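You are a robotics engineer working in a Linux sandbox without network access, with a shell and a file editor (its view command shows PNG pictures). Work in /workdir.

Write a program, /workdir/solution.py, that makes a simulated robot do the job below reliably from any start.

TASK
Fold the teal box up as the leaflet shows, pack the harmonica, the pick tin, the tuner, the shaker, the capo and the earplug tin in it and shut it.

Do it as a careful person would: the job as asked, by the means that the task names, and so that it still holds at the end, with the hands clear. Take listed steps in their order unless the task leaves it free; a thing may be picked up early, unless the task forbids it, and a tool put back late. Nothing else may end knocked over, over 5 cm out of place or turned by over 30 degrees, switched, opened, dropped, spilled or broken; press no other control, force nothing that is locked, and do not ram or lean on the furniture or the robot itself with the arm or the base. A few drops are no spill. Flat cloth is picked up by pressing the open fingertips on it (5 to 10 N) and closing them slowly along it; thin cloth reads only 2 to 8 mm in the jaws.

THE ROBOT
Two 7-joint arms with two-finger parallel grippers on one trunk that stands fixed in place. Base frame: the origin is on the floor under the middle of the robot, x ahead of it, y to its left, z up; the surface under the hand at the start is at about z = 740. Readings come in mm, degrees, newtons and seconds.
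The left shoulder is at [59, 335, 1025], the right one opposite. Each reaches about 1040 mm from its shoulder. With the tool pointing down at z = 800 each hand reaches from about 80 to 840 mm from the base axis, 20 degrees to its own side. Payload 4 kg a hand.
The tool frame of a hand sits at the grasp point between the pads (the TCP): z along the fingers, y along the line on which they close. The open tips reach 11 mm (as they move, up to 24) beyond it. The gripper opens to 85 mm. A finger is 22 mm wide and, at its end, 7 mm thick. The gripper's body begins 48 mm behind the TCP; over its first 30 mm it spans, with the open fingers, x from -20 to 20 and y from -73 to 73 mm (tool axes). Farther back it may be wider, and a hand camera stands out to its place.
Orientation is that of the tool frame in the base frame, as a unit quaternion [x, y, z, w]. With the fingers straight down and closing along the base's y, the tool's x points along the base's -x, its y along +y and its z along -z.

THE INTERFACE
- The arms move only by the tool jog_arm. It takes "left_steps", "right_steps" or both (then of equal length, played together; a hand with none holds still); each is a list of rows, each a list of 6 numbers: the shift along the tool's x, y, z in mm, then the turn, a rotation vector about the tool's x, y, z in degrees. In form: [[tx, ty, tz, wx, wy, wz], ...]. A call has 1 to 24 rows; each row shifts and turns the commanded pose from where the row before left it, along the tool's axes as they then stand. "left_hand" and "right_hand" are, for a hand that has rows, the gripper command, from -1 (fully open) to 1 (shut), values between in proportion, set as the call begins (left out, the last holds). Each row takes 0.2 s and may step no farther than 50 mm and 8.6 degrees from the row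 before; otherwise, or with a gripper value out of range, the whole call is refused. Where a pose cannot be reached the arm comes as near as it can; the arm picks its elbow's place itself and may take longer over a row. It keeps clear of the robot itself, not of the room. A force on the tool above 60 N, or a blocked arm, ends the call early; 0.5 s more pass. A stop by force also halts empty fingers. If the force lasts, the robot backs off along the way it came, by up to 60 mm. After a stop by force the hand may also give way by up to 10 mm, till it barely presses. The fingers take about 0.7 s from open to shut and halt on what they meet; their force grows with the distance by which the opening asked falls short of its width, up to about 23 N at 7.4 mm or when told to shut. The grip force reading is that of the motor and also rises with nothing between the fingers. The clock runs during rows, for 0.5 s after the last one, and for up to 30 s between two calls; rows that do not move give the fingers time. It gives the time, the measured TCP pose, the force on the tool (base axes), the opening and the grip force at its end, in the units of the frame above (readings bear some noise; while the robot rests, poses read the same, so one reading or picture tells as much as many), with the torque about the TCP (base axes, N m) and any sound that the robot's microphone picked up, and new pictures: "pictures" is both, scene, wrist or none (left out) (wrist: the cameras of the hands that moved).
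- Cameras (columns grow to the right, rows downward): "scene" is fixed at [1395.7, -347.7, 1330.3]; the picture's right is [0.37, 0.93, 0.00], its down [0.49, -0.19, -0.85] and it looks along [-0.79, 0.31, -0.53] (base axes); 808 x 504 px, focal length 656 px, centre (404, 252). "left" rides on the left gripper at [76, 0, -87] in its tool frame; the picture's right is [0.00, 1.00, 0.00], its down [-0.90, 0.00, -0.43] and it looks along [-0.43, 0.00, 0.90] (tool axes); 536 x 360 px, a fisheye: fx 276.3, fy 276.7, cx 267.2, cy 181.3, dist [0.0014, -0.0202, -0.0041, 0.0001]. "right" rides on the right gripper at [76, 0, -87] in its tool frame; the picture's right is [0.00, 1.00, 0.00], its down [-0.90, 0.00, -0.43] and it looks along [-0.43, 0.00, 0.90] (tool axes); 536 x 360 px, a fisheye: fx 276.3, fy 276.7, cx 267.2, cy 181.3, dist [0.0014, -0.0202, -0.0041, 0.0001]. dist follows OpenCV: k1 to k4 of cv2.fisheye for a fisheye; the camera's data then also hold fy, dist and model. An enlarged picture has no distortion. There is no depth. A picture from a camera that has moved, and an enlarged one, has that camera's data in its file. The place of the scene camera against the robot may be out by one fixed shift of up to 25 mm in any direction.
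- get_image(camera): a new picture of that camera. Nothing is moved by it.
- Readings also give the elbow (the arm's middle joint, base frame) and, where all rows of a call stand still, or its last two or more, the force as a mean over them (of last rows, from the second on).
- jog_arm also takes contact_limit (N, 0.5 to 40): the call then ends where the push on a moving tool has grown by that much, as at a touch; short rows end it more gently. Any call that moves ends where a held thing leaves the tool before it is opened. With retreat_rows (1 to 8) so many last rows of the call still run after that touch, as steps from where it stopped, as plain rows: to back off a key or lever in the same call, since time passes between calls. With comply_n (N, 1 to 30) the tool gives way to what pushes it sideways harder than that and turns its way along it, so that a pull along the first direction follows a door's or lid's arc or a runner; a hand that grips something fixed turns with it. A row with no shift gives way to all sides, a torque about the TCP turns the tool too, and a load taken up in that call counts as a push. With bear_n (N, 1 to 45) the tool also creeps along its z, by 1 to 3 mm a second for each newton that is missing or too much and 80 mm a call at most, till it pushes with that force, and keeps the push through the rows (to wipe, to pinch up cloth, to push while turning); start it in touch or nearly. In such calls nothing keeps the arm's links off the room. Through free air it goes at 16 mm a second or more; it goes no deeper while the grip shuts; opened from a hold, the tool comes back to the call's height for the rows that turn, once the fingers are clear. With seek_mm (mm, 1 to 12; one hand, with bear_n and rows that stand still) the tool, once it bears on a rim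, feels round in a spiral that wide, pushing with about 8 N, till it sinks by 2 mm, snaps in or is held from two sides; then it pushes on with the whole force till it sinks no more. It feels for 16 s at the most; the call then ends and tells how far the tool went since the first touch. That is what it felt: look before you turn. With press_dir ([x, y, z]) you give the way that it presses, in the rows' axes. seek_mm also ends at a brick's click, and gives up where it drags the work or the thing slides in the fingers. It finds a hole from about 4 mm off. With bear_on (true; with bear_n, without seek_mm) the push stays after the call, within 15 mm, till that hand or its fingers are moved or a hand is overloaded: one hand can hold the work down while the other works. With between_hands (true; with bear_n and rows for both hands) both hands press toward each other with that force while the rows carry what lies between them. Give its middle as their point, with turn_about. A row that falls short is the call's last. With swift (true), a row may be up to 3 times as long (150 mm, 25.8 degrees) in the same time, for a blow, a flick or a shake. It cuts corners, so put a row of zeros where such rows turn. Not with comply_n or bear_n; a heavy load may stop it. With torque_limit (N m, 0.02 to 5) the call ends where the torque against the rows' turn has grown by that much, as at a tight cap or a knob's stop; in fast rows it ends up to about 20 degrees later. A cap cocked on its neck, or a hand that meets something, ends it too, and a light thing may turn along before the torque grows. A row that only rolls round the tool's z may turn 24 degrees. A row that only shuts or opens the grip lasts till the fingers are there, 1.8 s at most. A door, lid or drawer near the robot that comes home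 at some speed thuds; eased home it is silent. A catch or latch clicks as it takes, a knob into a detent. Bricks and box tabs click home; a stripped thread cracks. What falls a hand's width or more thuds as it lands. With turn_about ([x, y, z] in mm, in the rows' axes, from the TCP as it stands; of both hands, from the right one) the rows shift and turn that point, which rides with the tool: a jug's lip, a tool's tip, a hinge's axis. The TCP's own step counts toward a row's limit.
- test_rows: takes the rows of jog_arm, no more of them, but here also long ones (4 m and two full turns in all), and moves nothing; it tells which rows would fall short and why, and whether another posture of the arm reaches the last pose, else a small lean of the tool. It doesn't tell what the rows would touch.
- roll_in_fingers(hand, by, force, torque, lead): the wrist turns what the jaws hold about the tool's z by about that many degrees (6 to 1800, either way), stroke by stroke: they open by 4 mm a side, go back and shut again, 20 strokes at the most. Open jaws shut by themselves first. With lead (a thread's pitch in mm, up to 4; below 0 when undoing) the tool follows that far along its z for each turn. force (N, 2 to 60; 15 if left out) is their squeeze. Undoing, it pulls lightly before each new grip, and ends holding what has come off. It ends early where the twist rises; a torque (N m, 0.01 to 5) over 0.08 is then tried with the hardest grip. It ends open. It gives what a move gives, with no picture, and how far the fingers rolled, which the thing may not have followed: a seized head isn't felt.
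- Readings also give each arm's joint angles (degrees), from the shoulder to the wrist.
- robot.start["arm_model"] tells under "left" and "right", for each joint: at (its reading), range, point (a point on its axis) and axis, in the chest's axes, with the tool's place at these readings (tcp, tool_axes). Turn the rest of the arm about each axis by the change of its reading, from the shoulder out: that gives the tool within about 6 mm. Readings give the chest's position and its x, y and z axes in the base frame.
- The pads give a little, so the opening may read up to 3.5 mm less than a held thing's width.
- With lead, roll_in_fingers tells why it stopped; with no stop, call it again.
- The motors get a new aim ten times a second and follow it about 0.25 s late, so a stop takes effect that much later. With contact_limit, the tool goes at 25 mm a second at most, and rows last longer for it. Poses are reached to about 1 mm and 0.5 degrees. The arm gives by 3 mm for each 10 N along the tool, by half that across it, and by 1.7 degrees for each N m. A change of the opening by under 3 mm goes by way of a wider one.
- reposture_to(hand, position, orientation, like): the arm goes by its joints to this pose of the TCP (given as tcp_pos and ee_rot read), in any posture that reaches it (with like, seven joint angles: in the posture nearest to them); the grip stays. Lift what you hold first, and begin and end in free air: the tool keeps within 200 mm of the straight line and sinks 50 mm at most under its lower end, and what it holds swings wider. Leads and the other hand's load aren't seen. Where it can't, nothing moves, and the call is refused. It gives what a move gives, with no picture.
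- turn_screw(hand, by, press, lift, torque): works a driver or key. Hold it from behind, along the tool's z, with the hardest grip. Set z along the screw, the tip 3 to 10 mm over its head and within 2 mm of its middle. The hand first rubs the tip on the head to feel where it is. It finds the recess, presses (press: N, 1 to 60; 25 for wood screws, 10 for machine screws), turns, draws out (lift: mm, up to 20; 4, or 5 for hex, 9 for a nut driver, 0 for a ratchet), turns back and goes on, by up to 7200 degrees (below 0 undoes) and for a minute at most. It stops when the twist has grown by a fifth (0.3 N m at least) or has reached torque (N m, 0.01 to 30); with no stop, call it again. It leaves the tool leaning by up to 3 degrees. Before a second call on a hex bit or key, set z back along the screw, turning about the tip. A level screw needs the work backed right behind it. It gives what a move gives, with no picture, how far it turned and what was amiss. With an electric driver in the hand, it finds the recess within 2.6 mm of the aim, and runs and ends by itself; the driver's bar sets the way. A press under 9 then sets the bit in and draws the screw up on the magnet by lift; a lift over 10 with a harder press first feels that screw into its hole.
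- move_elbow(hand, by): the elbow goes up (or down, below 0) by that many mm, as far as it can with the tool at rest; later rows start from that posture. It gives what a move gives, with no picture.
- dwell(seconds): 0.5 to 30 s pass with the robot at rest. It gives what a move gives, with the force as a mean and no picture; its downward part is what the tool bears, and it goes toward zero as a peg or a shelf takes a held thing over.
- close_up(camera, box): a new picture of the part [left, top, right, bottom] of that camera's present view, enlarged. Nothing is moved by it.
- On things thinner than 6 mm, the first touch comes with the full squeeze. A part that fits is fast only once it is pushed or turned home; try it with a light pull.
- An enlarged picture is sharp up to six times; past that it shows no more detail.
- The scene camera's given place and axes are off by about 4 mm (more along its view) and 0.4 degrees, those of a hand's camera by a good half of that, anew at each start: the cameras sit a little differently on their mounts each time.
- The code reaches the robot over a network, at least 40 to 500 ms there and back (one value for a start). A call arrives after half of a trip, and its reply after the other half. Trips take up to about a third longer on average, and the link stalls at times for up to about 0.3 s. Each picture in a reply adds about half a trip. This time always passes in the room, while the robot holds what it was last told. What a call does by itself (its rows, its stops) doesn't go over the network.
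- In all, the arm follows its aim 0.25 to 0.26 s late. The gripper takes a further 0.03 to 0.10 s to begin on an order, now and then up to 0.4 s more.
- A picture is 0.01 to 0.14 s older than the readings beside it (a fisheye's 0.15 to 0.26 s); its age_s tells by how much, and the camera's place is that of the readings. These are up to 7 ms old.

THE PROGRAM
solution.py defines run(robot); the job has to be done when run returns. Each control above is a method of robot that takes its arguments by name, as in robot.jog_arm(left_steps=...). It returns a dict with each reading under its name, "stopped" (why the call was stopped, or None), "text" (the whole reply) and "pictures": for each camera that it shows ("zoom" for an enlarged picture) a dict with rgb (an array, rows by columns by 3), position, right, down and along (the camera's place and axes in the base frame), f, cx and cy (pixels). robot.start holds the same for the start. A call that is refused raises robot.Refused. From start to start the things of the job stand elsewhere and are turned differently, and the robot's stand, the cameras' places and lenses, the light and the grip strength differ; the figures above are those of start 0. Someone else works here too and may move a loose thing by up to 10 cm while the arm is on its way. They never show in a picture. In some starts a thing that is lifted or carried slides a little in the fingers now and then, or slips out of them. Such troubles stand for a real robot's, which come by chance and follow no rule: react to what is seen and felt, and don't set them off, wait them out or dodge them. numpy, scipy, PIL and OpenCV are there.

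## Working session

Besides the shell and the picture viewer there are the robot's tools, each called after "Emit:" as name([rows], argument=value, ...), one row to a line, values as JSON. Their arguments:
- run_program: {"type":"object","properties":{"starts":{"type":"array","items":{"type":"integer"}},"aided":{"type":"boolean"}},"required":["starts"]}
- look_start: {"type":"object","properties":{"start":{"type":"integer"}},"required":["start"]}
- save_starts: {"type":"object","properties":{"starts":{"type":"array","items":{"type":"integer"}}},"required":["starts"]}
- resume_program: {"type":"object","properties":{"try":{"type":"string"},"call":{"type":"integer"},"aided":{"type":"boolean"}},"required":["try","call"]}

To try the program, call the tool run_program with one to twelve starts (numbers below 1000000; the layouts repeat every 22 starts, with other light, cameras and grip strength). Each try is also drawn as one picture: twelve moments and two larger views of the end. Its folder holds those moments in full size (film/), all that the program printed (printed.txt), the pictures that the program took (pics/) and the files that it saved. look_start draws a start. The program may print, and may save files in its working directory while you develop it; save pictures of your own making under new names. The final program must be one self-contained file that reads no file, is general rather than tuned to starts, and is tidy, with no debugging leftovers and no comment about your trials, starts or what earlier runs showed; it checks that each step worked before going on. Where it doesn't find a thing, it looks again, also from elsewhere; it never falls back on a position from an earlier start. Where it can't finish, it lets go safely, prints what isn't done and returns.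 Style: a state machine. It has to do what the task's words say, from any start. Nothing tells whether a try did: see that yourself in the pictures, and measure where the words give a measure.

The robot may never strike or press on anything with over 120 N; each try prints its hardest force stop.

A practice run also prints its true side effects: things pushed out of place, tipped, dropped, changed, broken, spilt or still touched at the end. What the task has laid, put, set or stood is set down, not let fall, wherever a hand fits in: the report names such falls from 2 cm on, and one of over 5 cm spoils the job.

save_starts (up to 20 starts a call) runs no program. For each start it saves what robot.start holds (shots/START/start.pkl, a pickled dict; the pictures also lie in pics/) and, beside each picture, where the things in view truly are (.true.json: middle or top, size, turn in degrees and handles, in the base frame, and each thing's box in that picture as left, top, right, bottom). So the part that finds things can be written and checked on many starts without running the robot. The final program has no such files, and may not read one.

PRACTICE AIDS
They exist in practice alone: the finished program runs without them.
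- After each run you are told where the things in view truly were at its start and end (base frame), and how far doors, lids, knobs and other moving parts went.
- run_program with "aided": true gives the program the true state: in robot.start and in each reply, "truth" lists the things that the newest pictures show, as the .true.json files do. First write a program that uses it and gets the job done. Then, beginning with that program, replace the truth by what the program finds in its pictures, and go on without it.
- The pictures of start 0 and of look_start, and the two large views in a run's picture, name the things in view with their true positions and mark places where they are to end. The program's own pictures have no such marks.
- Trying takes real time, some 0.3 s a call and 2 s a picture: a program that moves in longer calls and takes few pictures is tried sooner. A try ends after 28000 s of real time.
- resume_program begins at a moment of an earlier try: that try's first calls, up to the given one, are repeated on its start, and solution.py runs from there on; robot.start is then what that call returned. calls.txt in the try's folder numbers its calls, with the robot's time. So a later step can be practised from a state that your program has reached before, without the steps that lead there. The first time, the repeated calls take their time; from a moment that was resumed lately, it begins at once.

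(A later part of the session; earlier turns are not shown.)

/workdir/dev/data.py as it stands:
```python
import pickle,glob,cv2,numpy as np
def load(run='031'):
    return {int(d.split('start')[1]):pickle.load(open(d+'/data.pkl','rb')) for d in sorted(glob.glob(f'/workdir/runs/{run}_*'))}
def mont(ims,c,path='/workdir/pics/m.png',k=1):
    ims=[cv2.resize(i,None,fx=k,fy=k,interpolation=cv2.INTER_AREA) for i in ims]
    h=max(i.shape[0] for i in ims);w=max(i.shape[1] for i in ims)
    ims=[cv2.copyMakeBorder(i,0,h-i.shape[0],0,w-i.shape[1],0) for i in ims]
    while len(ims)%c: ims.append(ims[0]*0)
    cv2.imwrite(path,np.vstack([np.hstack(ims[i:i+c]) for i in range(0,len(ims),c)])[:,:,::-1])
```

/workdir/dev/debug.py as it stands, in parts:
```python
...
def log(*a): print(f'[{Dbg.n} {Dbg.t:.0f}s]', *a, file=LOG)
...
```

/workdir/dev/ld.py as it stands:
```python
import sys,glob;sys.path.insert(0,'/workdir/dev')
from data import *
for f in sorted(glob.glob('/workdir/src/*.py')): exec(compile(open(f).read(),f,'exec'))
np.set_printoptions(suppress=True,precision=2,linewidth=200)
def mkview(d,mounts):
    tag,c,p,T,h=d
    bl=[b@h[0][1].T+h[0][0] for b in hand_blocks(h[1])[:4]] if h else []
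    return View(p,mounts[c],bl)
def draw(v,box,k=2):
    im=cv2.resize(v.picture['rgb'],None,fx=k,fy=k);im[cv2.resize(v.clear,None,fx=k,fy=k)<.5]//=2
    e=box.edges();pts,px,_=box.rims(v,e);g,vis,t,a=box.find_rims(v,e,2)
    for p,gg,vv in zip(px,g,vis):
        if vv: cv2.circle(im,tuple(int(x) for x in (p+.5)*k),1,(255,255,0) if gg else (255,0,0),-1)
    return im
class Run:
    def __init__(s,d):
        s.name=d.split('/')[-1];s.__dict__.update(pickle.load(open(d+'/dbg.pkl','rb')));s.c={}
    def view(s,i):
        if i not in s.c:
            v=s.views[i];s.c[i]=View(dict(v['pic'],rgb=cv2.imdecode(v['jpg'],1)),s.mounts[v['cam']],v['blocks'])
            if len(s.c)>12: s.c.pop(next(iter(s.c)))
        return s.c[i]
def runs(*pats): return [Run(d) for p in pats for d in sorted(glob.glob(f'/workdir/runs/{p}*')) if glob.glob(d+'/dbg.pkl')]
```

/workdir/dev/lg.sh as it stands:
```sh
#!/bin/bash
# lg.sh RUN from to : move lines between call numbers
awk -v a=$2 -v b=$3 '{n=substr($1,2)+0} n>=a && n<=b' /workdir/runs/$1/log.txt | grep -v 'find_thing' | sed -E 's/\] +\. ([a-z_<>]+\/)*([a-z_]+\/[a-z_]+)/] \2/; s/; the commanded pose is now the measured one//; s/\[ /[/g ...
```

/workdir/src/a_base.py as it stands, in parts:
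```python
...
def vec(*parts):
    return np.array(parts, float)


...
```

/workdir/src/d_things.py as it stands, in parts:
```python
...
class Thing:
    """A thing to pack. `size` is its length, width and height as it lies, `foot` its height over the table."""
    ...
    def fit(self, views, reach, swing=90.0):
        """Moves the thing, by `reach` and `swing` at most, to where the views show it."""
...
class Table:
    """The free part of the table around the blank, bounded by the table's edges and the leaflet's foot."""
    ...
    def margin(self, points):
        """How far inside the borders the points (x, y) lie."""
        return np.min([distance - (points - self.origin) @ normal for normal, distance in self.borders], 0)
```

Emit:
run_program(starts=[44,56,60,49], aided=true)

```text
start 44: the program ran to its end; ended at 915 s after 599 calls; force stops 0; side effects: none; picture: runs/036_start44/film.png
truly, at the start (base frame, mm): teal box middle [623.0, -70.0, 741.0], turned -5.0 degrees; harmonica middle [408.0, -158.0, 750.0], turned 44.0 degrees; teal box inside top [623.0, -68.0, 743.0], turned -5.0 degrees; pick tin middle [445.0, -14.0, 748.0], turned 128.0 degrees; tuner middle [352.0, -28.0, 751.0], turned -176.0 degrees; shaker middle [1011.0, 89.0, 750.0], turned 177.0 degrees; capo middle [837.0, -44.0, 749.0], turned -37.0 degrees; earplug tin middle [849.0, 80.0, 749.0], turned 67.0 degrees; teal box left lid wing middle [531.0, 127.0, 741.0], turned to 0.0 degrees (shut 90.0, open 0.0); teal box left back ear middle [512.0, 35.0, 741.0], turned to 0.0 degrees (shut 90.0, open 0.0); teal box lid middle [640.0, 115.0, 741.0], turned to -0.0 degrees (shut 90.0, open 0.0); teal box lid flap middle [647.0, 200.0, 741.0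], turned to 0.0 degrees (shut 90.0, open 0.0); leaflet middle [626.0, 379.0, 873.0], turned 1.0 degrees; teal box left front ear middle [495.0, -156.0, 741.0], turned to -0.0 degrees (shut 90.0, open 0.0); teal box back wall middle [632.0, 25.0, 741.0], turned to -0.0 degrees (shut 90.0, open 0.0); teal box inner wall middle [610.0, -218.0, 741.0], turned to -0.0 degrees (shut 90.0, open 0.0)
truly, at the end (base frame, mm): teal box middle [535.0, -82.0, 741.0], turned -1.0 degrees; teal box wall top middle [534.0, -151.0, 789.0], turned to 87.3 degrees (shut 90.0, open 0.0); teal box front wall middle [534.0, -154.0, 765.0], turned to 89.4 degrees (shut 90.0, open 0.0); teal box inner wall middle [534.0, -147.0, 766.0], turned to 91.8 degrees (shut 90.0, open 0.0); teal box back wall middle [537.0, -10.0, 765.0], turned to 87.5 degrees (shut 90.0, open 0.0); teal box lid flap middle [534.0, -143.0, 764.0], turned to 85.0 degrees (shut 90.0, open 0.0); teal box right front ear middle [601.0, -152.0, 765.0], turned to 89.6 degrees (shut 90.0, open 0.0); teal box lid middle [535.0, -75.0, 786.0], turned to 94.7 degrees (shut 90.0, open 0.0); teal box right lid wing middle [626.0, -79.0, 768.0], turned to 95.3 degrees (shut 90.0, open 0.0); teal box right side middle [632.0, -84.0, 765.0], turned to 89.6 degrees (shut 90.0, open 0.0); teal box left side middle [439.0, -80.0, 765.0], turned to 89.6 degrees (shut 90.0, open 0.0); leaflet middle [626.0, 379.0, 873.0], turned 1.0 degrees
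truly, parts that move: teal box left lid wing turns from 90 (shut) to 0 (open) degrees: 0 at the start, 0 to 160.2 on the way, 90 at the end; teal box left back ear turns from 90 (shut) to 0 (open) degrees: 0 at the start, -25.6 to 156.5 on the way, 89.5 at the end; teal box lid turns from 90 (shut) to 0 (open) degrees: -0 at the start, -0.5 to 94.7 on the way, 94.7 at the end; teal box lid flap turns from 90 (shut) to 0 (open) degrees: 0 at the start, 0 to 105.5 on the way, 85 at the end; teal box left front ear turns from 90 (shut) to 0 (open) degrees: -0 at the start, -25.6 to 154 on the way, 89.6 at the end; teal box back wall turns from 90 (shut) to 0 (open) degrees: -0 at the start, -0.2 to 90.5 on the way, 87.5 at the end; teal box inner wall turns from 90 (shut) to 0 (open) degrees: -0 at the start, -0.1 to 108.6 on the way, 91.8 at the end; teal box left side turns from 90 (shut) to 0 (open) degrees: 0 at the start, 0 to 145.3 on the way, 89.6 at the end
END done

start 56: the program ran to its end; ended at 613 s after 368 calls; force stops 0; side effects: harmonica was let fall 4 cm into its place; picture: runs/036_start56/film.png
truly, at the start (base frame, mm): teal box middle [637.0, 41.0, 741.0], turned -15.0 degrees; harmonica middle [390.0, 99.0, 750.0], turned -14.0 degrees; teal box inside top [638.0, 43.0, 743.0], turned -15.0 degrees; pick tin middle [342.0, 205.0, 748.0], turned -10.0 degrees; tuner middle [362.0, 1.0, 751.0], turned -19.0 degrees; shaker middle [961.0, -7.0, 750.0], turned 65.0 degrees; capo middle [909.0, 290.0, 749.0], turned -81.0 degrees; earplug tin middle [852.0, 55.0, 749.0], turned 93.0 degrees; leaflet middle [627.0, 495.0, 873.0], turned 0.0 degrees; teal box left lid wing middle [581.0, 252.0, 741.0], turned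 to 0.0 degrees (shut 90.0, open 0.0); teal box inner wall middle [598.0, -102.0, 741.0], turned to -0.0 degrees (shut 90.0, open 0.0); teal box wall top middle [605.0, -76.0, 741.0], turned to -0.0 degrees (shut 90.0, open 0.0); teal box left front ear middle [496.0, -21.0, 741.0], turned to -0.0 degrees (shut 90.0, open 0.0); teal box front wall middle [612.0, -50.0, 741.0], turned to -0.0 degrees (shut 90.0, open 0.0); teal box left back ear middle [547.0, 164.0, 741.0], turned to 0.0 degrees (shut 90.0, open 0.0); teal box lid flap middle [709.0, 303.0, 741.0], turned to 0.0 degrees (shut 90.0, open 0.0)
truly, at the end (base frame, mm): teal box middle [508.0, 18.0, 741.0], turned -3.0 degrees; harmonica middle [314.0, 102.0, 753.0], turned -100.0 degrees; teal box inside top [508.0, 20.0, 743.0], turned -3.0 degrees; pick tin middle [565.0, -6.0, 751.0], turned 87.0 degrees; tuner middle [291.0, -25.0, 751.0], turned -75.0 degrees; shaker middle [961.0, -7.0, 750.0], turned 65.0 degrees; capo middle [909.0, 290.0, 749.0], turned -81.0 degrees; earplug tin middle [852.0, 55.0, 749.0], turned 93.0 degrees; teal box left side middle [411.0, 23.0, 765.0], turned to 89.0 degrees (shut 90.0, open 0.0); teal box left back ear middle [441.0, 90.0, 765.0], turned to 89.1 degrees (shut 90.0, open 0.0); teal box left lid wing middle [426.0, 211.0, 759.0], turned to 91.3 degrees (shut 90.0, open 0.0); teal box left front ear middle [437.0, -47.0, 766.0], turned to 89.6 degrees (shut 90.0, open 0.0); teal box back wall middle [513.0, 113.0, 742.0], turned to 0.0 degrees (shut 90.0, open 0.0); teal box wall top middle [504.0, -50.0, 789.0], turned to 86.9 degrees (shut 90.0, open 0.0); teal box inner wall middle [504.0, -47.0, 766.0], turned to 92.2 degrees (shut 90.0, open 0.0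); teal box lid middle [518.0, 203.0, 742.0], turned to -0.0 degrees (shut 90.0, open 0.0)
truly, parts that move: teal box left lid wing turns from 90 (shut) to 0 (open) degrees: 0 at the start, 0 to 159.6 on the way, 91.3 at the end; teal box inner wall turns from 90 (shut) to 0 (open) degrees: -0 at the start, -1.7 to 109.4 on the way, 92.2 at the end; teal box wall top turns from 90 (shut) to 0 (open) degrees: -0 at the start, -1.1 to 92.4 on the way, 86.9 at the end; teal box left front ear turns from 90 (shut) to 0 (open) degrees: -0 at the start, -23.5 to 155.6 on the way, 89.6 at the end; teal box front wall turns from 90 (shut) to 0 (open) degrees: -0 at the start, -0.2 to 90.6 on the way, 89.4 at the end; teal box left back ear turns from 90 (shut) to 0 (open) degrees: 0 at the start, -23.4 to 155.7 on the way, 89.1 at the end; teal box lid flap turns from 90 (shut) to 0 (open) degrees: 0 at the start, 0 to 98.5 on the way, 51.9 at the end; teal box lid turns from 90 (shut) to 0 (open) degrees: -0 at the start, -0.4 to 0.2 on the way, -0 at the end
Trying to pack the things: the right hand stopped in row 8 (right hand): the held thing left the tool; the commanded pose is now the measured one.
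Trying to pack the things: the harmonica is not where it was.

start 60: the program ran to its end; ended at 611 s after 409 calls; force stops 0; side effects: none; picture: runs/036_start60/film.png
truly, at the start (base frame, mm): teal box middle [643.0, -226.0, 741.0], turned -10.0 degrees; harmonica middle [444.0, -102.0, 750.0], turned -113.0 degrees; teal box inside top [643.0, -224.0, 743.0], turned -10.0 degrees; pick tin middle [488.0, 27.0, 748.0], turned -172.0 degrees; tuner middle [372.0, 3.0, 751.0], turned -56.0 degrees; shaker middle [839.0, -527.0, 750.0], turned -47.0 degrees; capo middle [929.0, -343.0, 749.0], turned 60.0 degrees; earplug tin middle [884.0, -156.0, 749.0], turned 106.0 degrees; teal box left lid wing middle [567.0, -22.0, 741.0], turned to 0.0 degrees (shut 90.0, open 0.0); teal box lid flap middle [689.0, 41.0, 741.0], turned to 0.0 degrees (shut 90.0, open 0.0); teal box inner wall middle [618.0, -372.0, 741.0], turned to 0.0 degrees (shut 90.0, open 0.0); teal box left front ear middle [508.0, -301.0, 741.0], turned to -0.0 degrees (shut 90.0, open 0.0); teal box wall top middle [622.0, -346.0, 741.0], turned to -0.0 degrees (shut 90.0, open 0.0); teal box lid middle [675.0, -43.0, 741.0], turned to -0.0 degrees (shut 90.0, open 0.0); teal box front wall middle [627.0, -320.0, 741.0], turned to -0.0 degrees (shut 90.0, open 0.0); teal box left back ear middle [541.0, -112.0, 741.0], turned to 0.0 degrees (shut 90.0, open 0.0)
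truly, at the end (base frame, mm): teal box middle [532.0, -144.0, 741.0], turned 0.0 degrees; harmonica middle [469.0, -142.0, 753.0], turned -91.0 degrees; teal box inside top [532.0, -142.0, 743.0], turned 0.0 degrees; pick tin middle [590.0, -167.0, 751.0], turned 90.0 degrees; shaker middle [839.0, -527.0, 750.0], turned -47.0 degrees; capo middle [929.0, -343.0, 749.0], turned 60.0 degrees; earplug tin middle [834.0, -172.0, 749.0], turned 105.0 degrees; teal box right side middle [629.0, -144.0, 765.0], turned to 89.0 degrees (shut 90.0, open 0.0); teal box wall top middle [532.0, -212.0, 789.0], turned to 85.9 degrees (shut 90.0, open 0.0); teal box right back ear middle [602.0, -75.0, 765.0], turned to 88.5 degrees (shut 90.0, open 0.0); teal box inner wall middle [532.0, -208.0, 766.0], turned to 93.2 degrees (shut 90.0, open 0.0); teal box front wall middle [532.0, -216.0, 765.0], turned to 89.4 degrees (shut 90.0, open 0.0); teal box back wall middle [532.0, -48.0, 742.0], turned to 0.0 degrees (shut 90.0, open 0.0); teal box right lid wing middle [622.0, 44.0, 759.0], turned to 96.2 degrees (shut 90.0, open 0.0); teal box left lid wing middle [440.0, 44.0, 759.0], turned to 91.3 degrees (shut 90.0, open 0.0); teal box left back ear middle [462.0, -75.0, 765.0], turned to 89.1 degrees (shut 90.0, open 0.0)
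truly, parts that move: teal box left lid wing turns from 90 (shut) to 0 (open) degrees: 0 at the start, 0 to 160.3 on the way, 91.3 at the end; teal box lid flap turns from 90 (shut) to 0 (open) degrees: 0 at the start, 0 to 93.9 on the way, 48.8 at the end; teal box inner wall turns from 90 (shut) to 0 (open) degrees: 0 at the start, 0 to 108.5 on the way, 93.2 at the end; teal box left front ear turns from 90 (shut) to 0 (open) degrees: -0 at the start, -12.8 to 155.5 on the way, 89.6 at the end; teal box wall top turns from 90 (shut) to 0 (open) degrees: -0 at the start, -0 to 87.9 on the way, 85.9 at the end; teal box lid turns from 90 (shut) to 0 (open) degrees: -0 at the start, -0.7 to 0.2 on the way, -0 at the end; teal box front wall turns from 90 (shut) to 0 (open) degrees: -0 at the start, -0.2 to 90 on the way, 89.4 at the end; teal box left back ear turns from 90 (shut) to 0 (open) degrees: 0 at the start, -12.7 to 156.2 on the way, 89.1 at the end
Trying to pack the things: the earplug tin is not where it was.
Trying to pack the things: the earplug tin is not where it was.

start 49: the program ran to its end; ended at 839 s after 520 calls; force stops 0; side effects: none; picture: runs/036_start49/film.png
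truly, at the start (base frame, mm): teal box middle [481.0, -39.0, 741.0], turned -53.0 degrees; harmonica middle [269.0, -86.0, 750.0], turned -62.0 degrees; teal box inside top [482.0, -38.0, 743.0], turned -53.0 degrees; pick tin middle [326.0, -198.0, 748.0], turned -167.0 degrees; tuner middle [316.0, 141.0, 751.0], turned -57.0 degrees; shaker middle [799.0, -87.0, 750.0], turned 137.0 degrees; capo middle [683.0, -137.0, 749.0], turned -161.0 degrees; earplug tin middle [917.0, -102.0, 749.0], turned 89.0 degrees; teal box left back ear middle [485.0, 114.0, 741.0], turned to 0.0 degrees (shut 90.0, open 0.0); teal box left lid wing middle [566.0, 162.0, 741.0], turned to 0.0 degrees (shut 90.0, open 0.0); teal box back wall middle [557.0, 18.0, 741.0], turned to -0.0 degrees (shut 90.0, open 0.0); teal box lid middle [629.0, 73.0, 741.0], turned to 0.0 degrees (shut 90.0, open 0.0); teal box left side middle [409.0, 57.0, 741.0], turned to 0.0 degrees (shut 90.0, open 0.0); teal box lid flap middle [698.0, 124.0, 741.0], turned to 0.0 degrees (shut 90.0, open 0.0); teal box right lid wing middle [697.0, -13.0, 741.0], turned to 0.0 degrees (shut 90.0, open 0.0); teal box right back ear middle [629.0, -78.0, 741.0], turned to 0.0 degrees (shut 90.0, open 0.0)
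truly, at the end (base frame, mm): teal box middle [532.0, -77.0, 741.0], turned 7.0 degrees; harmonica middle [464.0, -87.0, 753.0], turned -80.0 degrees; teal box inside top [532.0, -76.0, 743.0], turned 7.0 degrees; pick tin middle [593.0, -93.0, 751.0], turned 97.0 degrees; tuner middle [316.0, 141.0, 751.0], turned -57.0 degrees; shaker middle [507.0, -55.0, 753.0], turned -83.0 degrees; capo middle [528.0, -110.0, 752.0], turned -173.0 degrees; earplug tin middle [743.0, -148.0, 749.0], turned 63.0 degrees; teal box right side middle [628.0, -66.0, 765.0], turned to 89.0 degrees (shut 90.0, open 0.0); teal box wall top middle [540.0, -145.0, 789.0], turned to 86.5 degrees (shut 90.0, open 0.0); teal box front wall middle [541.0, -149.0, 765.0], turned to 89.4 degrees (shut 90.0, open 0.0); teal box inner wall middle [540.0, -142.0, 766.0], turned to 92.6 degrees (shut 90.0, open 0.0); teal box right back ear middle [594.0, 0.0, 765.0], turned to 87.5 degrees (shut 90.0, open 0.0); teal box left front ear middle [473.0, -153.0, 766.0], turned to 89.6 degrees (shut 90.0, open 0.0); teal box back wall middle [521.0, 17.0, 741.0], turned to 0.0 degrees (shut 90.0, open 0.0); teal box left side middle [436.0, -89.0, 765.0], turned to 89.0 degrees (shut 90.0, open 0.0)
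truly, parts that move: teal box left back ear turns from 90 (shut) to 0 (open) degrees: 0 at the start, -13.4 to 158.1 on the way, 90.7 at the end; teal box left lid wing turns from 90 (shut) to 0 (open) degrees: 0 at the start, 0 to 160.6 on the way, 91.6 at the end; teal box back wall turns from 90 (shut) to 0 (open) degrees: -0 at the start, -0.2 to 0.7 on the way, 0 at the end; teal box lid turns from 90 (shut) to 0 (open) degrees: 0 at the start, -0.7 to 0.2 on the way, -0 at the end; teal box left side turns from 90 (shut) to 0 (open) degrees: 0 at the start, 0 to 140.9 on the way, 89 at the end; teal box lid flap turns from 90 (shut) to 0 (open) degrees: 0 at the start, 0 to 97 on the way, 50.9 at the end; teal box right lid wing turns from 90 (shut) to 0 (open) degrees: 0 at the start, 0 to 172 on the way, 96.5 at the end; teal box right back ear turns from 90 (shut) to 0 (open) degrees: 0 at the start, -19.1 to 152.9 on the way, 87.5 at the end
Trying to pack the things: the earplug tin could not be picked up.
Trying to find the box and the things again: the right hand fell short of its aim.
```

```bash
cd /workdir && cat > dev/st.sh <<'EOF'
#!/bin/bash
for d in /workdir/runs/$1*; do echo "== $(basename $d): $(grep STATE $d/log.txt | sed -E 's/^\[([0-9]+) .*STATE ([a-z ]+) .*/\2@\1/; s/ N.*@/@/' | tr '\n' ',')"; grep "FAILED\|END\|!!" $d/log.txt | sed -E 's/ e \[[^]]*\]//g; s/; the commanded pose is now the measured one//; s/ +/ /g' | cut -c1-200; done
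EOF
chmod +x dev/st.sh; dev/st.sh 036
```

```text
== 036_start44: survey@0,make room@27,centre@72,sides@95,ears@150,front wall@192,lid flaps@262,pack@321,shut@549,
[258 418s] . front_wall/press R tip [ -0.4 -65.4 49.7] F [-7.1 -0.6 24.5] g 0 !! heard: click, click
[588 892s] . shut/tuck_flap R tip [ 0.6 -28.6 70.5] F [-0.2 -2.8 1.8] g 45 !! stopped in row 6 (right hand): the held thing left the tool
[599 914s] END done
== 036_start49: survey@0,make room@27,centre@42,sides@113,ears@168,front wall@218,lid flaps@287,pack@344,look again@519,look again@520,
[21 56s] . survey/calibrate/rest/travel L tip [-321.9 46.7 325.7] F [ 0.2 -0.3 -0.4] g 85 !! the left upper arm leant on something, up to 14 N
[22 60s] . survey/calibrate/travel R tip [-46.4 24.9 151.1] F [-0.4 0. -0.8] g 85 !! the left upper arm leant on something, up to 6 N
[283 484s] . front_wall/press R tip [ 0.2 -66.2 49.6] F [-8.7 -0.3 23.6] g 0 !! heard: click, click
[519 837s] FAILED pack the earplug tin could not be picked up
[520 839s] . look_again/tour/travel R tip [ 185.3 -102.5 205.8] F [-0.2 0.4 -0.4] g 85 !! right hand out of reach, approached as far as the arm can: row 1 (row 1: joint 4 at its end (1 is at the shoul
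[520 839s] FAILED look again the right hand fell short of its aim
[520 839s] END stopped
== 036_start56: survey@0,make room@27,centre@73,sides@96,ears@149,front wall@190,lid flaps@259,pack@317,look again@330,pack@343,look again@368,
[243 412s] . front_wall/roll_over R tip [ 0.6 -57.5 28.5] F [-0.9 1.4 2.7] g 36 !! stopped in row 3 (right hand): the held thing left the tool
[244 413s] . front_wall/roll_over R tip [ 1.1 -57.4 26. ] F [-0.5 1.7 2.1] g 37 !! stopped in row 1 (right hand): the held thing left the tool
[245 414s] . front_wall/roll_over R tip [ 0.6 -58. 23.3] F [1.1 1.7 2.5] g 34 !! stopped in row 1 (right hand): the held thing left the tool
[255 432s] . front_wall/press R tip [ 0.4 -65.6 49.5] F [-7.3 -2.9 27.8] g 0 !! heard: click, click
[328 550s] . pack/travel R tip [-149.3 39.4 73.5] F [ 1.5 -2.3 1.3] g 0 !! stopped in row 8 (right hand): the held thing left the tool
[328 550s] FAILED pack the right hand stopped in row 8 (right hand): the held thing left the tool
[368 612s] FAILED pack the harmonica is not where it was
[368 612s] END stopped
== 036_start60: survey@0,make room@27,centre@73,sides@96,ears@149,front wall@190,lid flaps@254,pack@313,look again@383,pack@392,look again@409,
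[242 373s] . front_wall/roll_over R tip [ -0. -56.4 18.9] F [1.4 1.5 1.2] g 35 !! stopped in row 3 (right hand): the held thing left the tool
[250 388s] . front_wall/press R tip [ 0.6 -66.4 49.7] F [-7. -0.1 24.7] g 0 !! heard: click, click
[329 503s] . pack/travel L tip [ 58.3 -16. 71.9] F [-0.3 0.1 0.2] g 34 !! left hand out of reach, approached as far as the arm can: row 19 (row 19: joint 4 at its end (1 is at the shoulder); short by 
[339 512s] . pack/set_down/shift L tip [ 54. -21. 79.] F [0.2 0.2 0.9] g 70 !! left hand out of reach, approached as far as the arm can: row 1 (row 1: joint 4 at its end (1 is at the shoulder); short 
[381 566s] FAILED pack the earplug tin is not where it was
[406 604s] FAILED pack the earplug tin is not where it was
[408 606s] . let_go/shift R tip [216.1 -50.2 175.3] F [-0.6 0.2 -0.5] g 74 !! right hand out of reach, approached as far as the arm can: row 1 (row 1: joint 4 at its end (1 is at the shoulder); short 
[409 611s] . let_go/shift R tip [191. -55.3 249.2] F [-0.4 -0.5 -0.3] g 74 !! right hand out of reach, approached as far as the arm can: row 4 (row 4: joint 4 at its end (1 is at the shoulder); short 
[409 611s] END stopped
```

```bash
cd /workdir && dev/lg.sh 036_start56 320 328 e; grep "harmonica" runs/036_start56/log.txt | tail -12 | cut -c1-170; dev/lg.sh 036_start60 362 381 | grep -v rest/; dev/lg.sh 036_start49 440 519 | grep "fit\|press" | cut -c1-140 | awk 'NR%4==2||NR%4==0' | head -24
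```

```text
[320 537s] rest/travel L tip [-191.3 307.5 327.4] F [-0.3 -0.3 0.3] g 0 e [-32 396 1432] 
[321 542s] pick_up/travel R tip [-219.2 70.5 66.5] F [-0.7 -0.2 0.1] g 51 e [208 -111 1356] 
[322 542s]  fit pack/pick_up/recheck v86 harmonica [294. 100. -90.] 0.65 err [-1.  0.] 0 z [740.0, 760.0] tilt 0
[323 544s] pack/pick_up R tip [-220.2 70.3 29.9] F [0.4 0. -0.1] g 51 e [213 -94 1337] 
[324 544s]  fit pack/pick_up/recheck v87 harmonica [295.   99.5  88.9] 0.63 err [0.  -0.5] -1 z [740.0, 760.0] tilt 0
[325 546s] pack/pick_up R tip [-218. 70.4 6.2] F [-0.3 0.4 0.5] g 51 e [221 -84 1326] 
[326 547s] pick_up/grip R tip [-217.9 70.4 6.5] F [-0.4 0.3 0.7] g 27 e [221 -85 1323] 
[327 548s] pick_up/shift R tip [-218.1 70.1 18.7] F [-1. 0. -0.7] g 27 e [217 -90 1331] 
[328 550s] pack/travel R tip [-149.3 39.4 73.5] F [1.5 -2.3 1.3] g 0 e [238 -135 1353] !! stopped in row 8 (right hand): the held thing left the tool
[328 550s] FAILED pack the right hand stopped in row 8 (right hand): the held thing left the tool
[60 119s]  fit make_room/pick_up/recheck v19 harmonica [390.5  99.  -14.6] 0.71 err [0.5 0. ] -1 z [740.0, 760.0] tilt 0
[62 121s]  fit make_room/pick_up/recheck v20 harmonica [390.5  99.  -14.6] 0.68 err [0.5 0. ] -1 z [740.0, 760.0] tilt 0
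[67 129s]  fit make_room/set_down v21 harmonica [296.2 100.5  88. ] 0.62 err [1.2 0.5] -2 z [767.0, 788.0] tilt 0
[73 136s]  fit make_room/set_down/recheck v22 harmonica [295.   99.5 -90. ] 0.71 err [ 0.  -0.5] 0 z [740.0, 760.0] tilt 0
[322 542s]  fit pack/pick_up/recheck v86 harmonica [294. 100. -90.] 0.65 err [-1.  0.] 0 z [740.0, 760.0] tilt 0
[324 544s]  fit pack/pick_up/recheck v87 harmonica [295.   99.5  88.9] 0.63 err [ 0.  -0.5] -1 z [740.0, 760.0] tilt 0
[335 561s]  fit look_again/spot_things/find_thing v90 harmonica [298.  140.  -86.6] 0.60 err [-16.  38.] 13 z [740.0, 767.0] tilt 90
[339 568s]  fit look_again/spot_things/find_thing v92 harmonica [298.  140.  -86.6] 0.60 err [-16.  38.] 13 z [740.0, 767.0] tilt 90
[343 576s]  fit look_again/spot_things/find_thing v94 harmonica [310.5 103.   81. ] 0.46 err [-3.5  1. ] 1 z [740.0, 767.0] tilt 90
[343 576s]  fit look_again/spot_things/find_thing v94 harmonica [310.5 103.   81. ] 0.46 err [-3.5  1. ] 1 z [740.0, 767.0] tilt 90
[365 610s]  fit pack/pick_up/recheck v102 harmonica [305.  100.5  70.9] 0.36 err [-9.  -1.5] -9 z [740.0, 767.0] tilt 90
[368 612s] FAILED pack the harmonica is not where it was
[362 539s] pack/set_down L tip [-59.1 3.3 13.7] F [0.7 0.2 -0.6] g 27 
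[363 540s] pack/set_down L tip [-64.7 3.1 9.9] F [0.6 0.5 1.6] g 27 
[364 541s] set_down/grip L tip [-64.8 3.3 8. ] F [0. 0.5 0. ] g 33 
[365 543s] pack/set_down L tip [-59.6 2.9 80.3] F [-0.6 -0.3 -0.3] g 33 
[366 544s] set_down/shift L tip [-59.5 3.8 104.3] F [-0.9 0.7 1.1] g 70 
[367 544s]  fit pack/set_down/recheck v104 harmonica [469.  -142.    87.8] 0.75 err [0. 0.] -1 z [743.0, 763.0] tilt 0
[369 553s] slide/travel R tip [359.2 -11.4 68.8] F [0.5 0.8 -1.6] g 71 
[370 553s]  fit pack/pick_up/slide/recheck v105 earplug tin [880.  -156.5    0. ] 0.71 err [-4.  -0.5] 74 z [740.0, 759.0] tilt 0
[371 555s] pick_up/slide R tip [355.6 -11.1 45.1] F [0.2 -0.7 -0.7] g 71 
[372 555s]  fit pack/pick_up/slide/recheck v106 earplug tin [883. -156.    0.] 0.82 err [-1.  0.] 74 z [740.0, 759.0] tilt 0
[373 556s] pick_up/slide R tip [358.3 -11. 31.2] F [1. 0.7 0.2] g 0 
[374 558s] slide/press R tip [356. -11.7 24.1] F [0.2 -0.1 3.8] g 0 
[375 562s] slide/press R tip [245.3 -40. 5.4] F [1.1 1.1 2.6] g 0 
[376 562s] slide/shift R tip [243.8 -41.4 33.5] F [0.1 0.1 0.5] g 0 
[377 565s] slide/travel R tip [252.6 -38. 65.3] F [0.2 -0.5 -0.5] g 70 
[378 565s]  fit pack/pick_up/slide/recheck v107 earplug tin [765.2 -201.     0. ] 0.03 err [-90.8 -35. ] 74 z [740.0, 759.0] tilt 0
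[379 566s] recheck/shift R tip [234.5 -42.1 174.2] F [-0.6 0. 0.1] g 70 
[381 566s] FAILED pack the earplug tin is not where it was
[443 733s]  fit pack/pick_up/slide/recheck v131 earplug tin [916.  -102.5    0. ] 0.80 err [-1.  -0.5] -89 z [740.0, 759.0] tilt 0
[447 739s] slide/press R tip [386.5 -72.1 26.1] F [1.6 0.7 3.7] g 0 
[451 746s]  fit pack/pick_up/slide/recheck v133 earplug tin [808.7 -150.     0. ] 0.01 err [-90.3 -46. ] -71 z [740.0, 759.0] tilt 0
[458 754s]  fit pack/pick_up/slide/recheck v137 earplug tin [899.  -104.5    0. ] 0.82 err [0.  -0.5] -71 z [740.0, 759.0] tilt 0
[461 762s] slide/press R tip [255.7 -89.3 6.5] F [0.2 -0.5 -0.1] g 0 
[469 772s]  fit pack/pick_up/slide/recheck v141 earplug tin [864.5 -117.     0. ] 0.82 err [-0.5 -1. ] -65 z [740.0, 759.0] tilt 0
[473 777s] slide/press R tip [338.3 -76.4 23.2] F [-0. 0.6 5.2] g 0 
[477 784s]  fit pack/pick_up/slide/recheck v143 earplug tin [771.2 -151.5    0. ] 0.01 err [-55.8 -25.5] -65 z [740.0, 759.0] tilt 0
[484 791s]  fit pack/pick_up/slide/recheck v147 earplug tin [826.5 -127.     0. ] 0.79 err [-0.5 -1. ] -65 z [740.0, 759.0] tilt 0
[487 798s] slide/press R tip [186.6 -100.1 3.6] F [-0.6 -0.1 0.6] g 0 
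[495 807s]  fit pack/pick_up/slide/recheck v151 earplug tin [795.5 -135.5    0. ] 0.80 err [-0.5 -0.5] -64 z [740.0, 759.0] tilt 0
[499 812s] slide/press R tip [265.4 -90.2 21.8] F [0.6 0.6 5.5] g 0 
[503 819s]  fit pack/pick_up/recheck v153 earplug tin [744.4 -140.6    0. ] 0.13 err [-20.6   2.4] -64 z [740.0, 759.0] tilt 0
[510 826s]  fit pack/pick_up/slide/recheck v157 earplug tin [765.  -143.5    0. ] 0.77 err [0.  -0.5] -64 z [740.0, 759.0] tilt 0
[513 831s] slide/press R tip [193.5 -100.5 20.5] F [1. 0.4 3.8] g 0 
```

View /workdir/runs/036_start44/film.png

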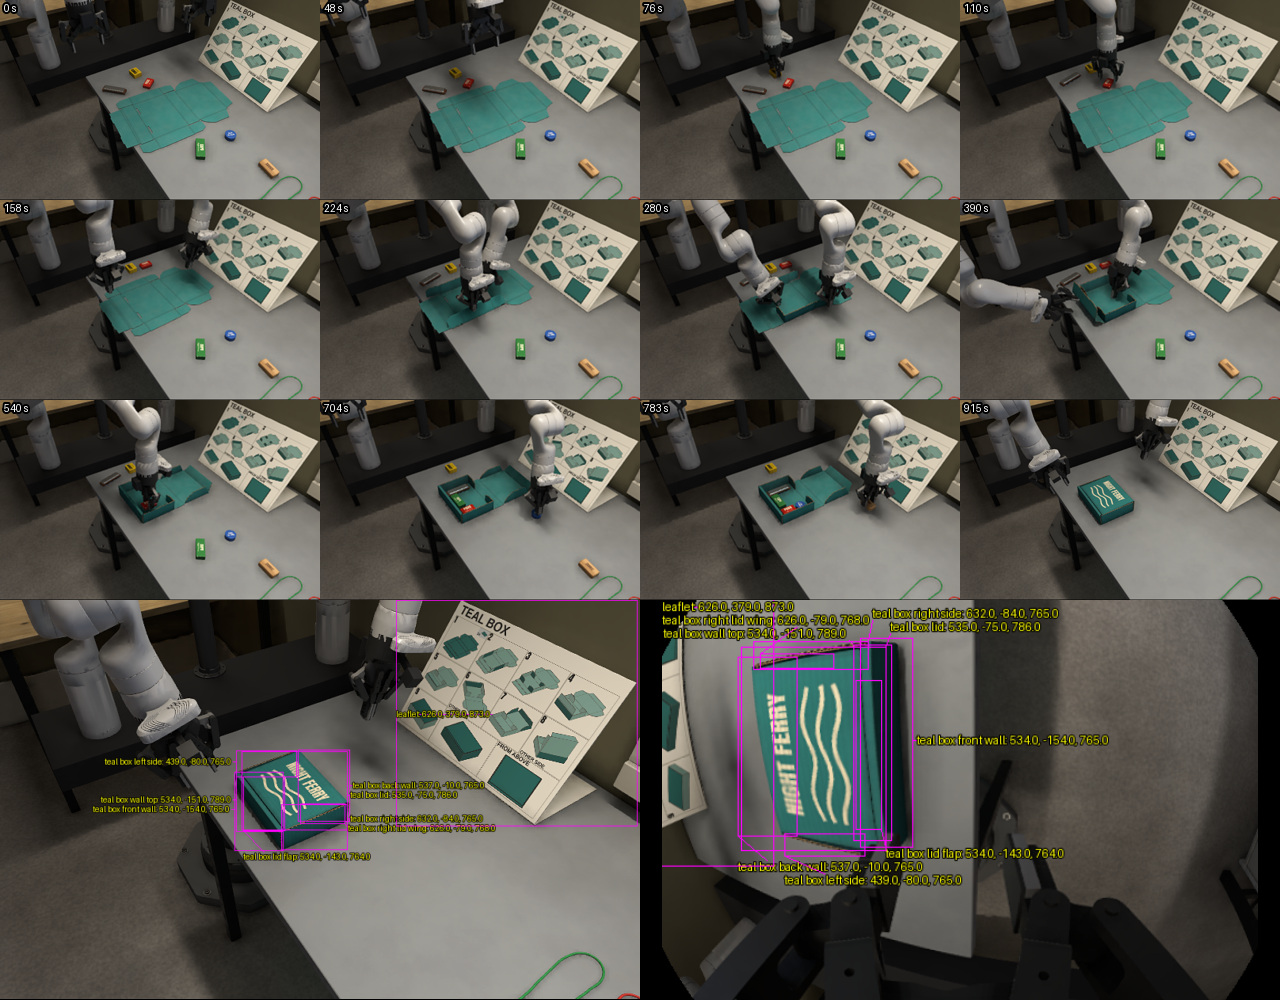

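```bash
cd /workdir && for r in 44 49; do grep -A8 "slide/press" runs/036_start$r/log.txt | grep -A3 "slide/shift" | grep " fit" | grep -v find_thing | sed -E 's/.*v[0-9]+ //; s/ z .*//; s/ +/ /g' | tr '\n' ';'; echo; done; dev/lg.sh 036_start49 17 23 e; grep -h "rest/travel L" runs/036*/log.txt | sed -E 's/.* e //; s/ +/ /g' | tr '\n' ' '; echo; dev/lg.sh 036_start44 549 599 | grep -v "approach/travel" | sed -E 's/True q.*s fw/fw/; s/ +/ /g' | cut -c1-180
```

```text
capo [735.9 -86.6 -37.1] 0.81 err [-0.1 -0.6] -0;capo [705.6 -91.5 -37.1] 0.81 err [-0.4 -0.5] -0;earplug tin [745.7 101. 0. ] 0.01 err [-65.3 10. ] -66;earplug tin [732.4 114.9 0. ] 0.01 err [-53.6 14.9] -67;earplug tin [738.9 111.1 0. ] 0.15 err [-21.1 4.1] -67;earplug tin [741.9 112.3 0. ] 0.78 err [-0.1 1.3] -67;earplug tin [725.6 114. 0. ] 0.77 err [-0.4 1. ] -67;shaker [903.7 118. -3.4] 0.76 err [-0.3 1. ] -0;shaker [797.5 146.4 -3.4] 0.74 err [-0.5 0.4] -0;shaker [733.8 173.7 -3.4] 0.74 err [-0.2 0.7] -0;
shaker [ 710.1 -111.3 -42.8] 0.77 err [-0.9 -0.3] 1;earplug tin [ 808.7 -150. 0. ] 0.01 err [-90.3 -46. ] -71;earplug tin [ 793.2 -152.5 0. ] 0.01 err [-71.8 -36.5] -65;earplug tin [ 771.2 -151.5 0. ] 0.01 err [-55.8 -25.5] -65;earplug tin [ 742.1 -161.2 0. ] 0.01 err [-53.9 -26.2] -64;earplug tin [ 744.4 -140.6 0. ] 0.13 err [-20.6 2.4] -64;earplug tin [ 743.4 -148.9 0. ] 0.78 err [ 0.4 -0.9] -63;
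[17 48s] calibrate/travel L tip [-47.4 16.4 239.4] F [-0.9 0.3 1.1] g 85 e [151 184 1408] 
[19 52s] calibrate/travel L tip [-48.1 18.9 147.5] F [0.4 0.3 0.5] g 85 e [145 113 1375] 
[21 56s] rest/travel L tip [-321.9 46.7 325.7] F [0.2 -0.3 -0.4] g 85 e [28 436 1429] !! the left upper arm leant on something, up to 14 N
[22 60s] calibrate/travel R tip [-46.4 24.9 151.1] F [-0.4 0. -0.8] g 85 e [184 -153 1384] !! the left upper arm leant on something, up to 6 N
[ 19 425 1434]  [ 11 413 1432]  [ 4 401 1437]  [ -1 387 1437]  [ 28 436 1429] !! the left upper arm leant on something, up to 14 N [ 10 401 1433]  [ -4 366 1438]  [ -21 440 1423]  [ -32 396 1432]  [ -33 382 1431]  [ 29 375 1440]  [ -35 133 1384]  [ -36 126 1383]  
[549 828s] fit pack v163 pick tin [592.9 -100. 88.3] 0.74 err [1.9 -1. ] -1 z [743.0, 760.0] tilt 0
[549 828s] fit pack v163 tuner [553.8 -57. -89.4] 0.57 err [-1.2 0. ] -0 z [743.0, 765.0] tilt 0
[549 828s] fit pack v163 shaker [511.7 -62.5 -90. ] 0.82 err [-0.3 -0.5] 0 z [743.0, 764.0] tilt 0
[549 828s] fit pack v163 capo [526.5 -111.9 -2.8] 0.75 err [-0.5 0.1] 0 z [743.0, 762.0] tilt 0
[549 828s] fit pack v163 earplug tin [596. -47.9 -90. ] 0.66 err [2. 0.1] -81 z [743.0, 762.0] tilt 0
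[549 828s] fit pack v163 harmonica [467. -77.5 -88.3] 0.74 err [-1. -0.5] -0 z [743.0, 763.0] tilt 0
[549 828s] STATE shut [530. -75. 0.]
[552 828s] LOOK shut/look/track v164 [] fw=90 wt=81(87) iw=85(92) f=51 ns=89 nfe=80(90) nbe=90 nW=92 fs=90 ffe=86(90) fbe=91 fW=97 x=535 y=-78 modular lfo knob=135 modular sequence
[555 838s] hold/settle R tip [0.3 -73.8 54.4] F [0. -0.3 0.3] g 0 
[556 839s] hold/settle R tip [-0.5 -74.7 55.9] F [-0.6 0.7 0.1] g 0 
[557 840s] hold/press R tip [-2.5 -73.4 47.6] F [-0.8 -1.4 23.5] g 0 
[560 840s] LOOK shut/bring_lid_over/crease/hold/look/track v167 [] fw=89 wt=88 iw=92 f=50 ns=90 nfe=80(90) nbe=89 nW=92 fs=90 ffe=82(90) fbe=90 fW=96 x=535 y=-78 modular lfo knob=1
[562 845s] descend/trace L tip [-1.1 289. 16.8] F [-0.2 0.1 -1.3] g 0 
[563 846s] loosen_lid/settle L tip [-0.9 288.9 16.8] F [0.4 0. -0.6] g 0 
[564 847s] loosen_lid/settle L tip [0.4 291. 14. ] F [0.3 0.3 -0.2] g 0 
[565 848s] loosen_lid/settle L tip [-0.1 291.1 13. ] F [0.9 0. -0.8] g 0 
[566 850s] loosen_lid/trace L tip [-0.4 258.4 14.3] F [-0.4 5.1 1. ] g 0 
[567 853s] loosen_lid/trace L tip [-0.8 163.2 131.4] F [-2.3 1.7 3.7] g 0 
[568 856s] loosen_lid/trace L tip [-0.6 267.3 137.4] F [-0.1 -0.4 0.2] g 0 
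[571 856s] LOOK shut/bring_lid_over/crease/look/track v170 ['l'] fw=90 wt=93(87) iw=100(92) l=-0(67) f=50(54) ns=89 nfe=81(90) nbe=89 nW=92 fs=90 ffe=83(90) fbe=90 fW=100 x=535 y=-
[573 863s] shut/bring_lid_over L tip [1. 245.1 42.1] F [0. 0.3 0.2] g 0 
[574 867s] shut/bring_lid_over L tip [1.8 135.2 15.5] F [0.1 4.5 4.9] g 0 
[575 873s] shut/bring_lid_over L tip [0.2 34.2 72.5] F [0.9 0.6 0.9] g 0 
[576 874s] bring_lid_over/shift R tip [-9.3 -81.4 51.6] F [-0.3 -0.4 0.4] g 0 
[577 875s] bring_lid_over/trace R tip [-3.1 -119.6 98. ] F [-0.8 -0.4 -0.6] g 0 
[578 876s] shut/bring_lid_over L tip [0.4 31.7 70.5] F [-0.5 0.9 2.9] g 0 
[579 880s] bring_lid_over/trace R tip [-2.3 -107.9 137.7] F [-0.4 0.4 -0.3] g 45 
[582 880s] LOOK shut/bring_lid_over/look/track v173 ['l'] fw=91 wt=87 iw=92 bw=90 l=63 f=55 ns=88 nfe=87(90) nbe=90 nW=92 fs=91(89) ffe=90 fbe=90 fW=97 x=537 y=-79 modular lfo knob
[583 882s] tuck_flap/settle R tip [-3.7 -48.8 106.1] F [0.1 0. -0.3] g 45 
[584 883s] tuck_flap/settle R tip [-0.1 -49.6 120.2] F [-0.1 -0.3 -0.3] g 45 
[585 884s] shut/tuck_flap R tip [0.4 -48.4 95.7] F [0.3 0.6 0. ] g 45 
[586 887s] shut/tuck_flap L tip [-0.7 86.6 33. ] F [0.1 0. -0.7] g 0 
[587 891s] shut/tuck_flap R tip [0.4 -24.7 82.3] F [0.4 -4.1 3.5] g 46 
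[588 892s] shut/tuck_flap R tip [0.6 -28.6 70.5] F [-0.2 -2.8 1.8] g 45 !! stopped in row 6 (right hand): the held thing left the tool
[589 894s] shut/tuck_flap R tip [0.2 -30.1 59.7] F [0.2 -2.8 1.6] g 45 
[590 896s] shut/tuck_flap R tip [-0.2 -57.3 52.7] F [0.1 0.2 1.4] g 45 
[591 900s] tuck_flap/trace R tip [-0. -57.5 43.8] F [0.4 -0.2 1.9] g 45 
[592 901s] tuck_flap/shift L tip [-1.3 117.2 43.4] F [-0.8 -0.7 -1. ] g 0 
[593 903s] tuck_flap/shift R tip [-0.3 -57.4 57.3] F [0.1 -0.1 0.3] g 45 
[596 914s] . shut 
[599 914s] LOOK shut/look/track v176 ['l'] fw=89 wt=87 iw=92 bw=90(88) l=90(95) f=90(85) ns=91 nfe=89 nbe=86(90) nW=90 fs=91 ffe=84(90) fbe=75(90) fW=96 x=535 y=-82 modular lfo kno
[599 914s] END done
```

```bash
cd /workdir/dev && cat > t6.py <<'EOF'
from ld import *
# t6.py RUN k cols i j ...
r=runs(sys.argv[1])[0];k=float(sys.argv[2]);ims=[]
for i in sys.argv[4:]:
    v=r.view(int(i));im=v.picture['rgb'].copy();im[v.clear<.5]=im[v.clear<.5]//2+np.uint8([60,0,0]);s=536/im.shape[1]
    ims.append(cv2.resize(im,None,fx=s,fy=s,interpolation=cv2.INTER_AREA))
mont(ims,int(sys.argv[3]),k=k)
EOF
python t6.py 036_start60 .8 3 107 108 109
```

```text
(no output)
```

View /workdir/pics/m.png

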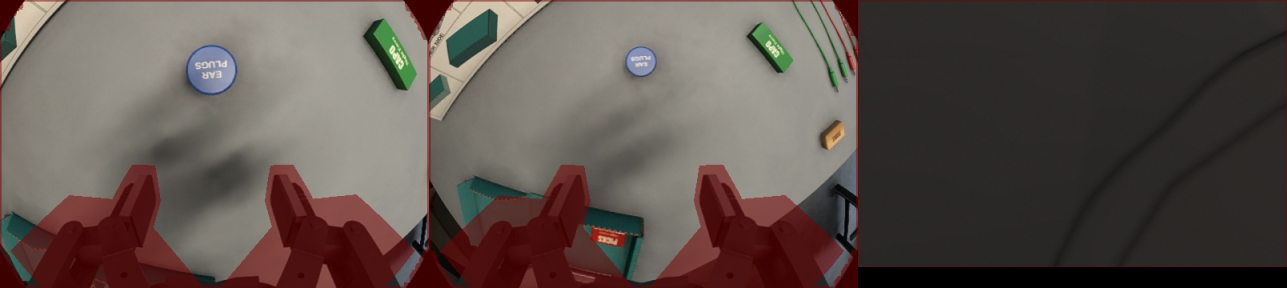

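```bash
cd /workdir/dev && python - <<'EOF'
from ld import *
r=runs('036_start60')[0]
for i in (0,108,109): print({k:v for k,v in r.views[i]['pic'].items() if k in('position','f','cx','cy','along')}, r.view(i).rgb.shape)
sn=r.snaps[-1][2];tb=Table.__new__(Table);tb.__dict__=sn['table'];print(tb.borders,tb.margin(vec(856,-166)))
for vs in ([108],[108,109]):
    print(Thing('earplug tin',(856,-166,0)).fit([r.view(i) for i in vs],12).score)
print([ (i,v['where'][-30:]) for i,v in enumerate(r.views) if v['cam']=='scene'][-6:])
EOF
python t6.py 036_start60 .8 3 0 100 109
```

```text
{'position': array([ -34.9,  112.9, 1423.7]), 'along': array([ 0.71, -0.32, -0.63]), 'f': 572.2, 'cx': 404.0, 'cy': 252.0} (504, 808, 3)
{'position': array([ 825.5, -173.3, 1036. ]), 'along': array([-0.26, -0.06, -0.96]), 'f': 276.3, 'cx': 267.2, 'cy': 181.3} (360, 536, 3)
{'position': array([ -34.9,  112.9, 1423.7]), 'along': array([ 0.71, -0.32, -0.63]), 'f': 2030.7, 'cx': 487.4, 'cy': 237.8} (504, 808, 3)
[(array([-0.71, -0.71]), 167.5), (array([0.72, 0.69]), 352.5), (array([-0.71,  0.71]), 425.0), (array([ 0.73, -0.68]), 455.0)] 156.13177725311914
0.7609532835420669
0.4084909942138746
[(88, 'p/recheck/scene_view/view/init'), (91, 'pack/look/scene_view/view/init'), (100, 'pack/look/scene_view/view/init'), (109, 'e/recheck/scene_view/view/init'), (110, 'look_again/tour/view/init'), (119, 'p/recheck/scene_view/view/init')]
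```

View /workdir/pics/m.png

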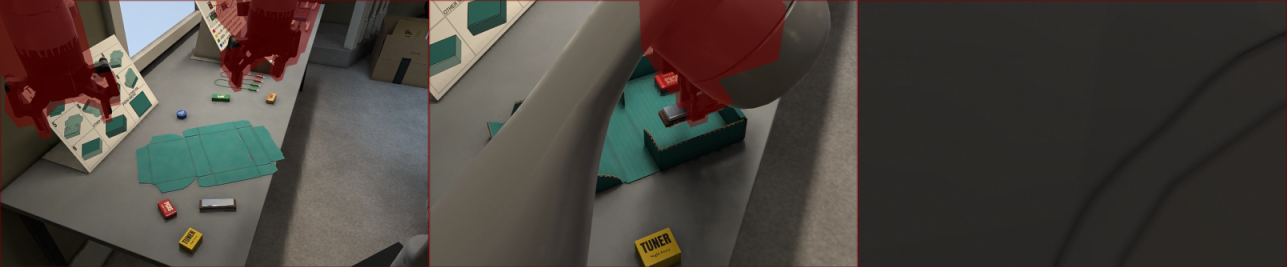

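```bash
cd /workdir/dev && python t6.py 036_start44 .8 3 170 171 172 173 174 175 176 177 178; cd ..; python - <<'EOF'
import re,glob,pickle,collections,json
m=collections.defaultdict(list)
for f in glob.glob('runs/036*/log.txt'):
    for l in open(f):
        a=re.search(r'\. (\S+) L tip.*? e \[ *(-?\d+) +(-?\d+) +(\d+)',l)
        if a and int(a[3])>370: m[a[1]].append((int(a[3]),int(a[2]),int(a[4]),f[14:16]))
for k,v in m.items(): print(k,max(v))
for s in range(22):
    f=glob.glob(f'shots/{s}/pics/*scene.json')
    if f: print(s,[int(x) for x in json.load(open(f[0]))['position']],end='; ')
EOF
```

```text
survey/calibrate/rest/travel (440, -21, 1423, '56')
pack/pick_up/rest/travel (413, 11, 1432, '44')
pack/pick_up/slide/rest/travel (401, 4, 1437, '44')
pack/rest/travel (387, -1, 1437, '44')
0 [1395, -347, 1330]; 1 [1549, -474, 2215]; 2 [1163, -296, 1490]; 3 [1100, -257, 1559]; 4 [1097, -320, 1535]; 5 [1162, -282, 1547]; 6 [1254, -325, 1376]; 7 [1282, -152, 1382]; 8 [1222, -229, 1522]; 9 [1027, -487, 1575]; 10 [1370, -673, 1706]; 11 [1168, -303, 1543]; 12 [1300, -111, 1480]; 13 [1242, -218, 1499]; 14 [1088, -332, 1578]; 15 [-157, -235, 1326]; 16 [983, -1193, 2225]; 17 [-45, -328, 1333]; 18 [1258, -373, 1388]; 19 [1062, -239, 1577]; 20 [1185, -359, 1519]; 21 [1102, -236, 1559]; 
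```

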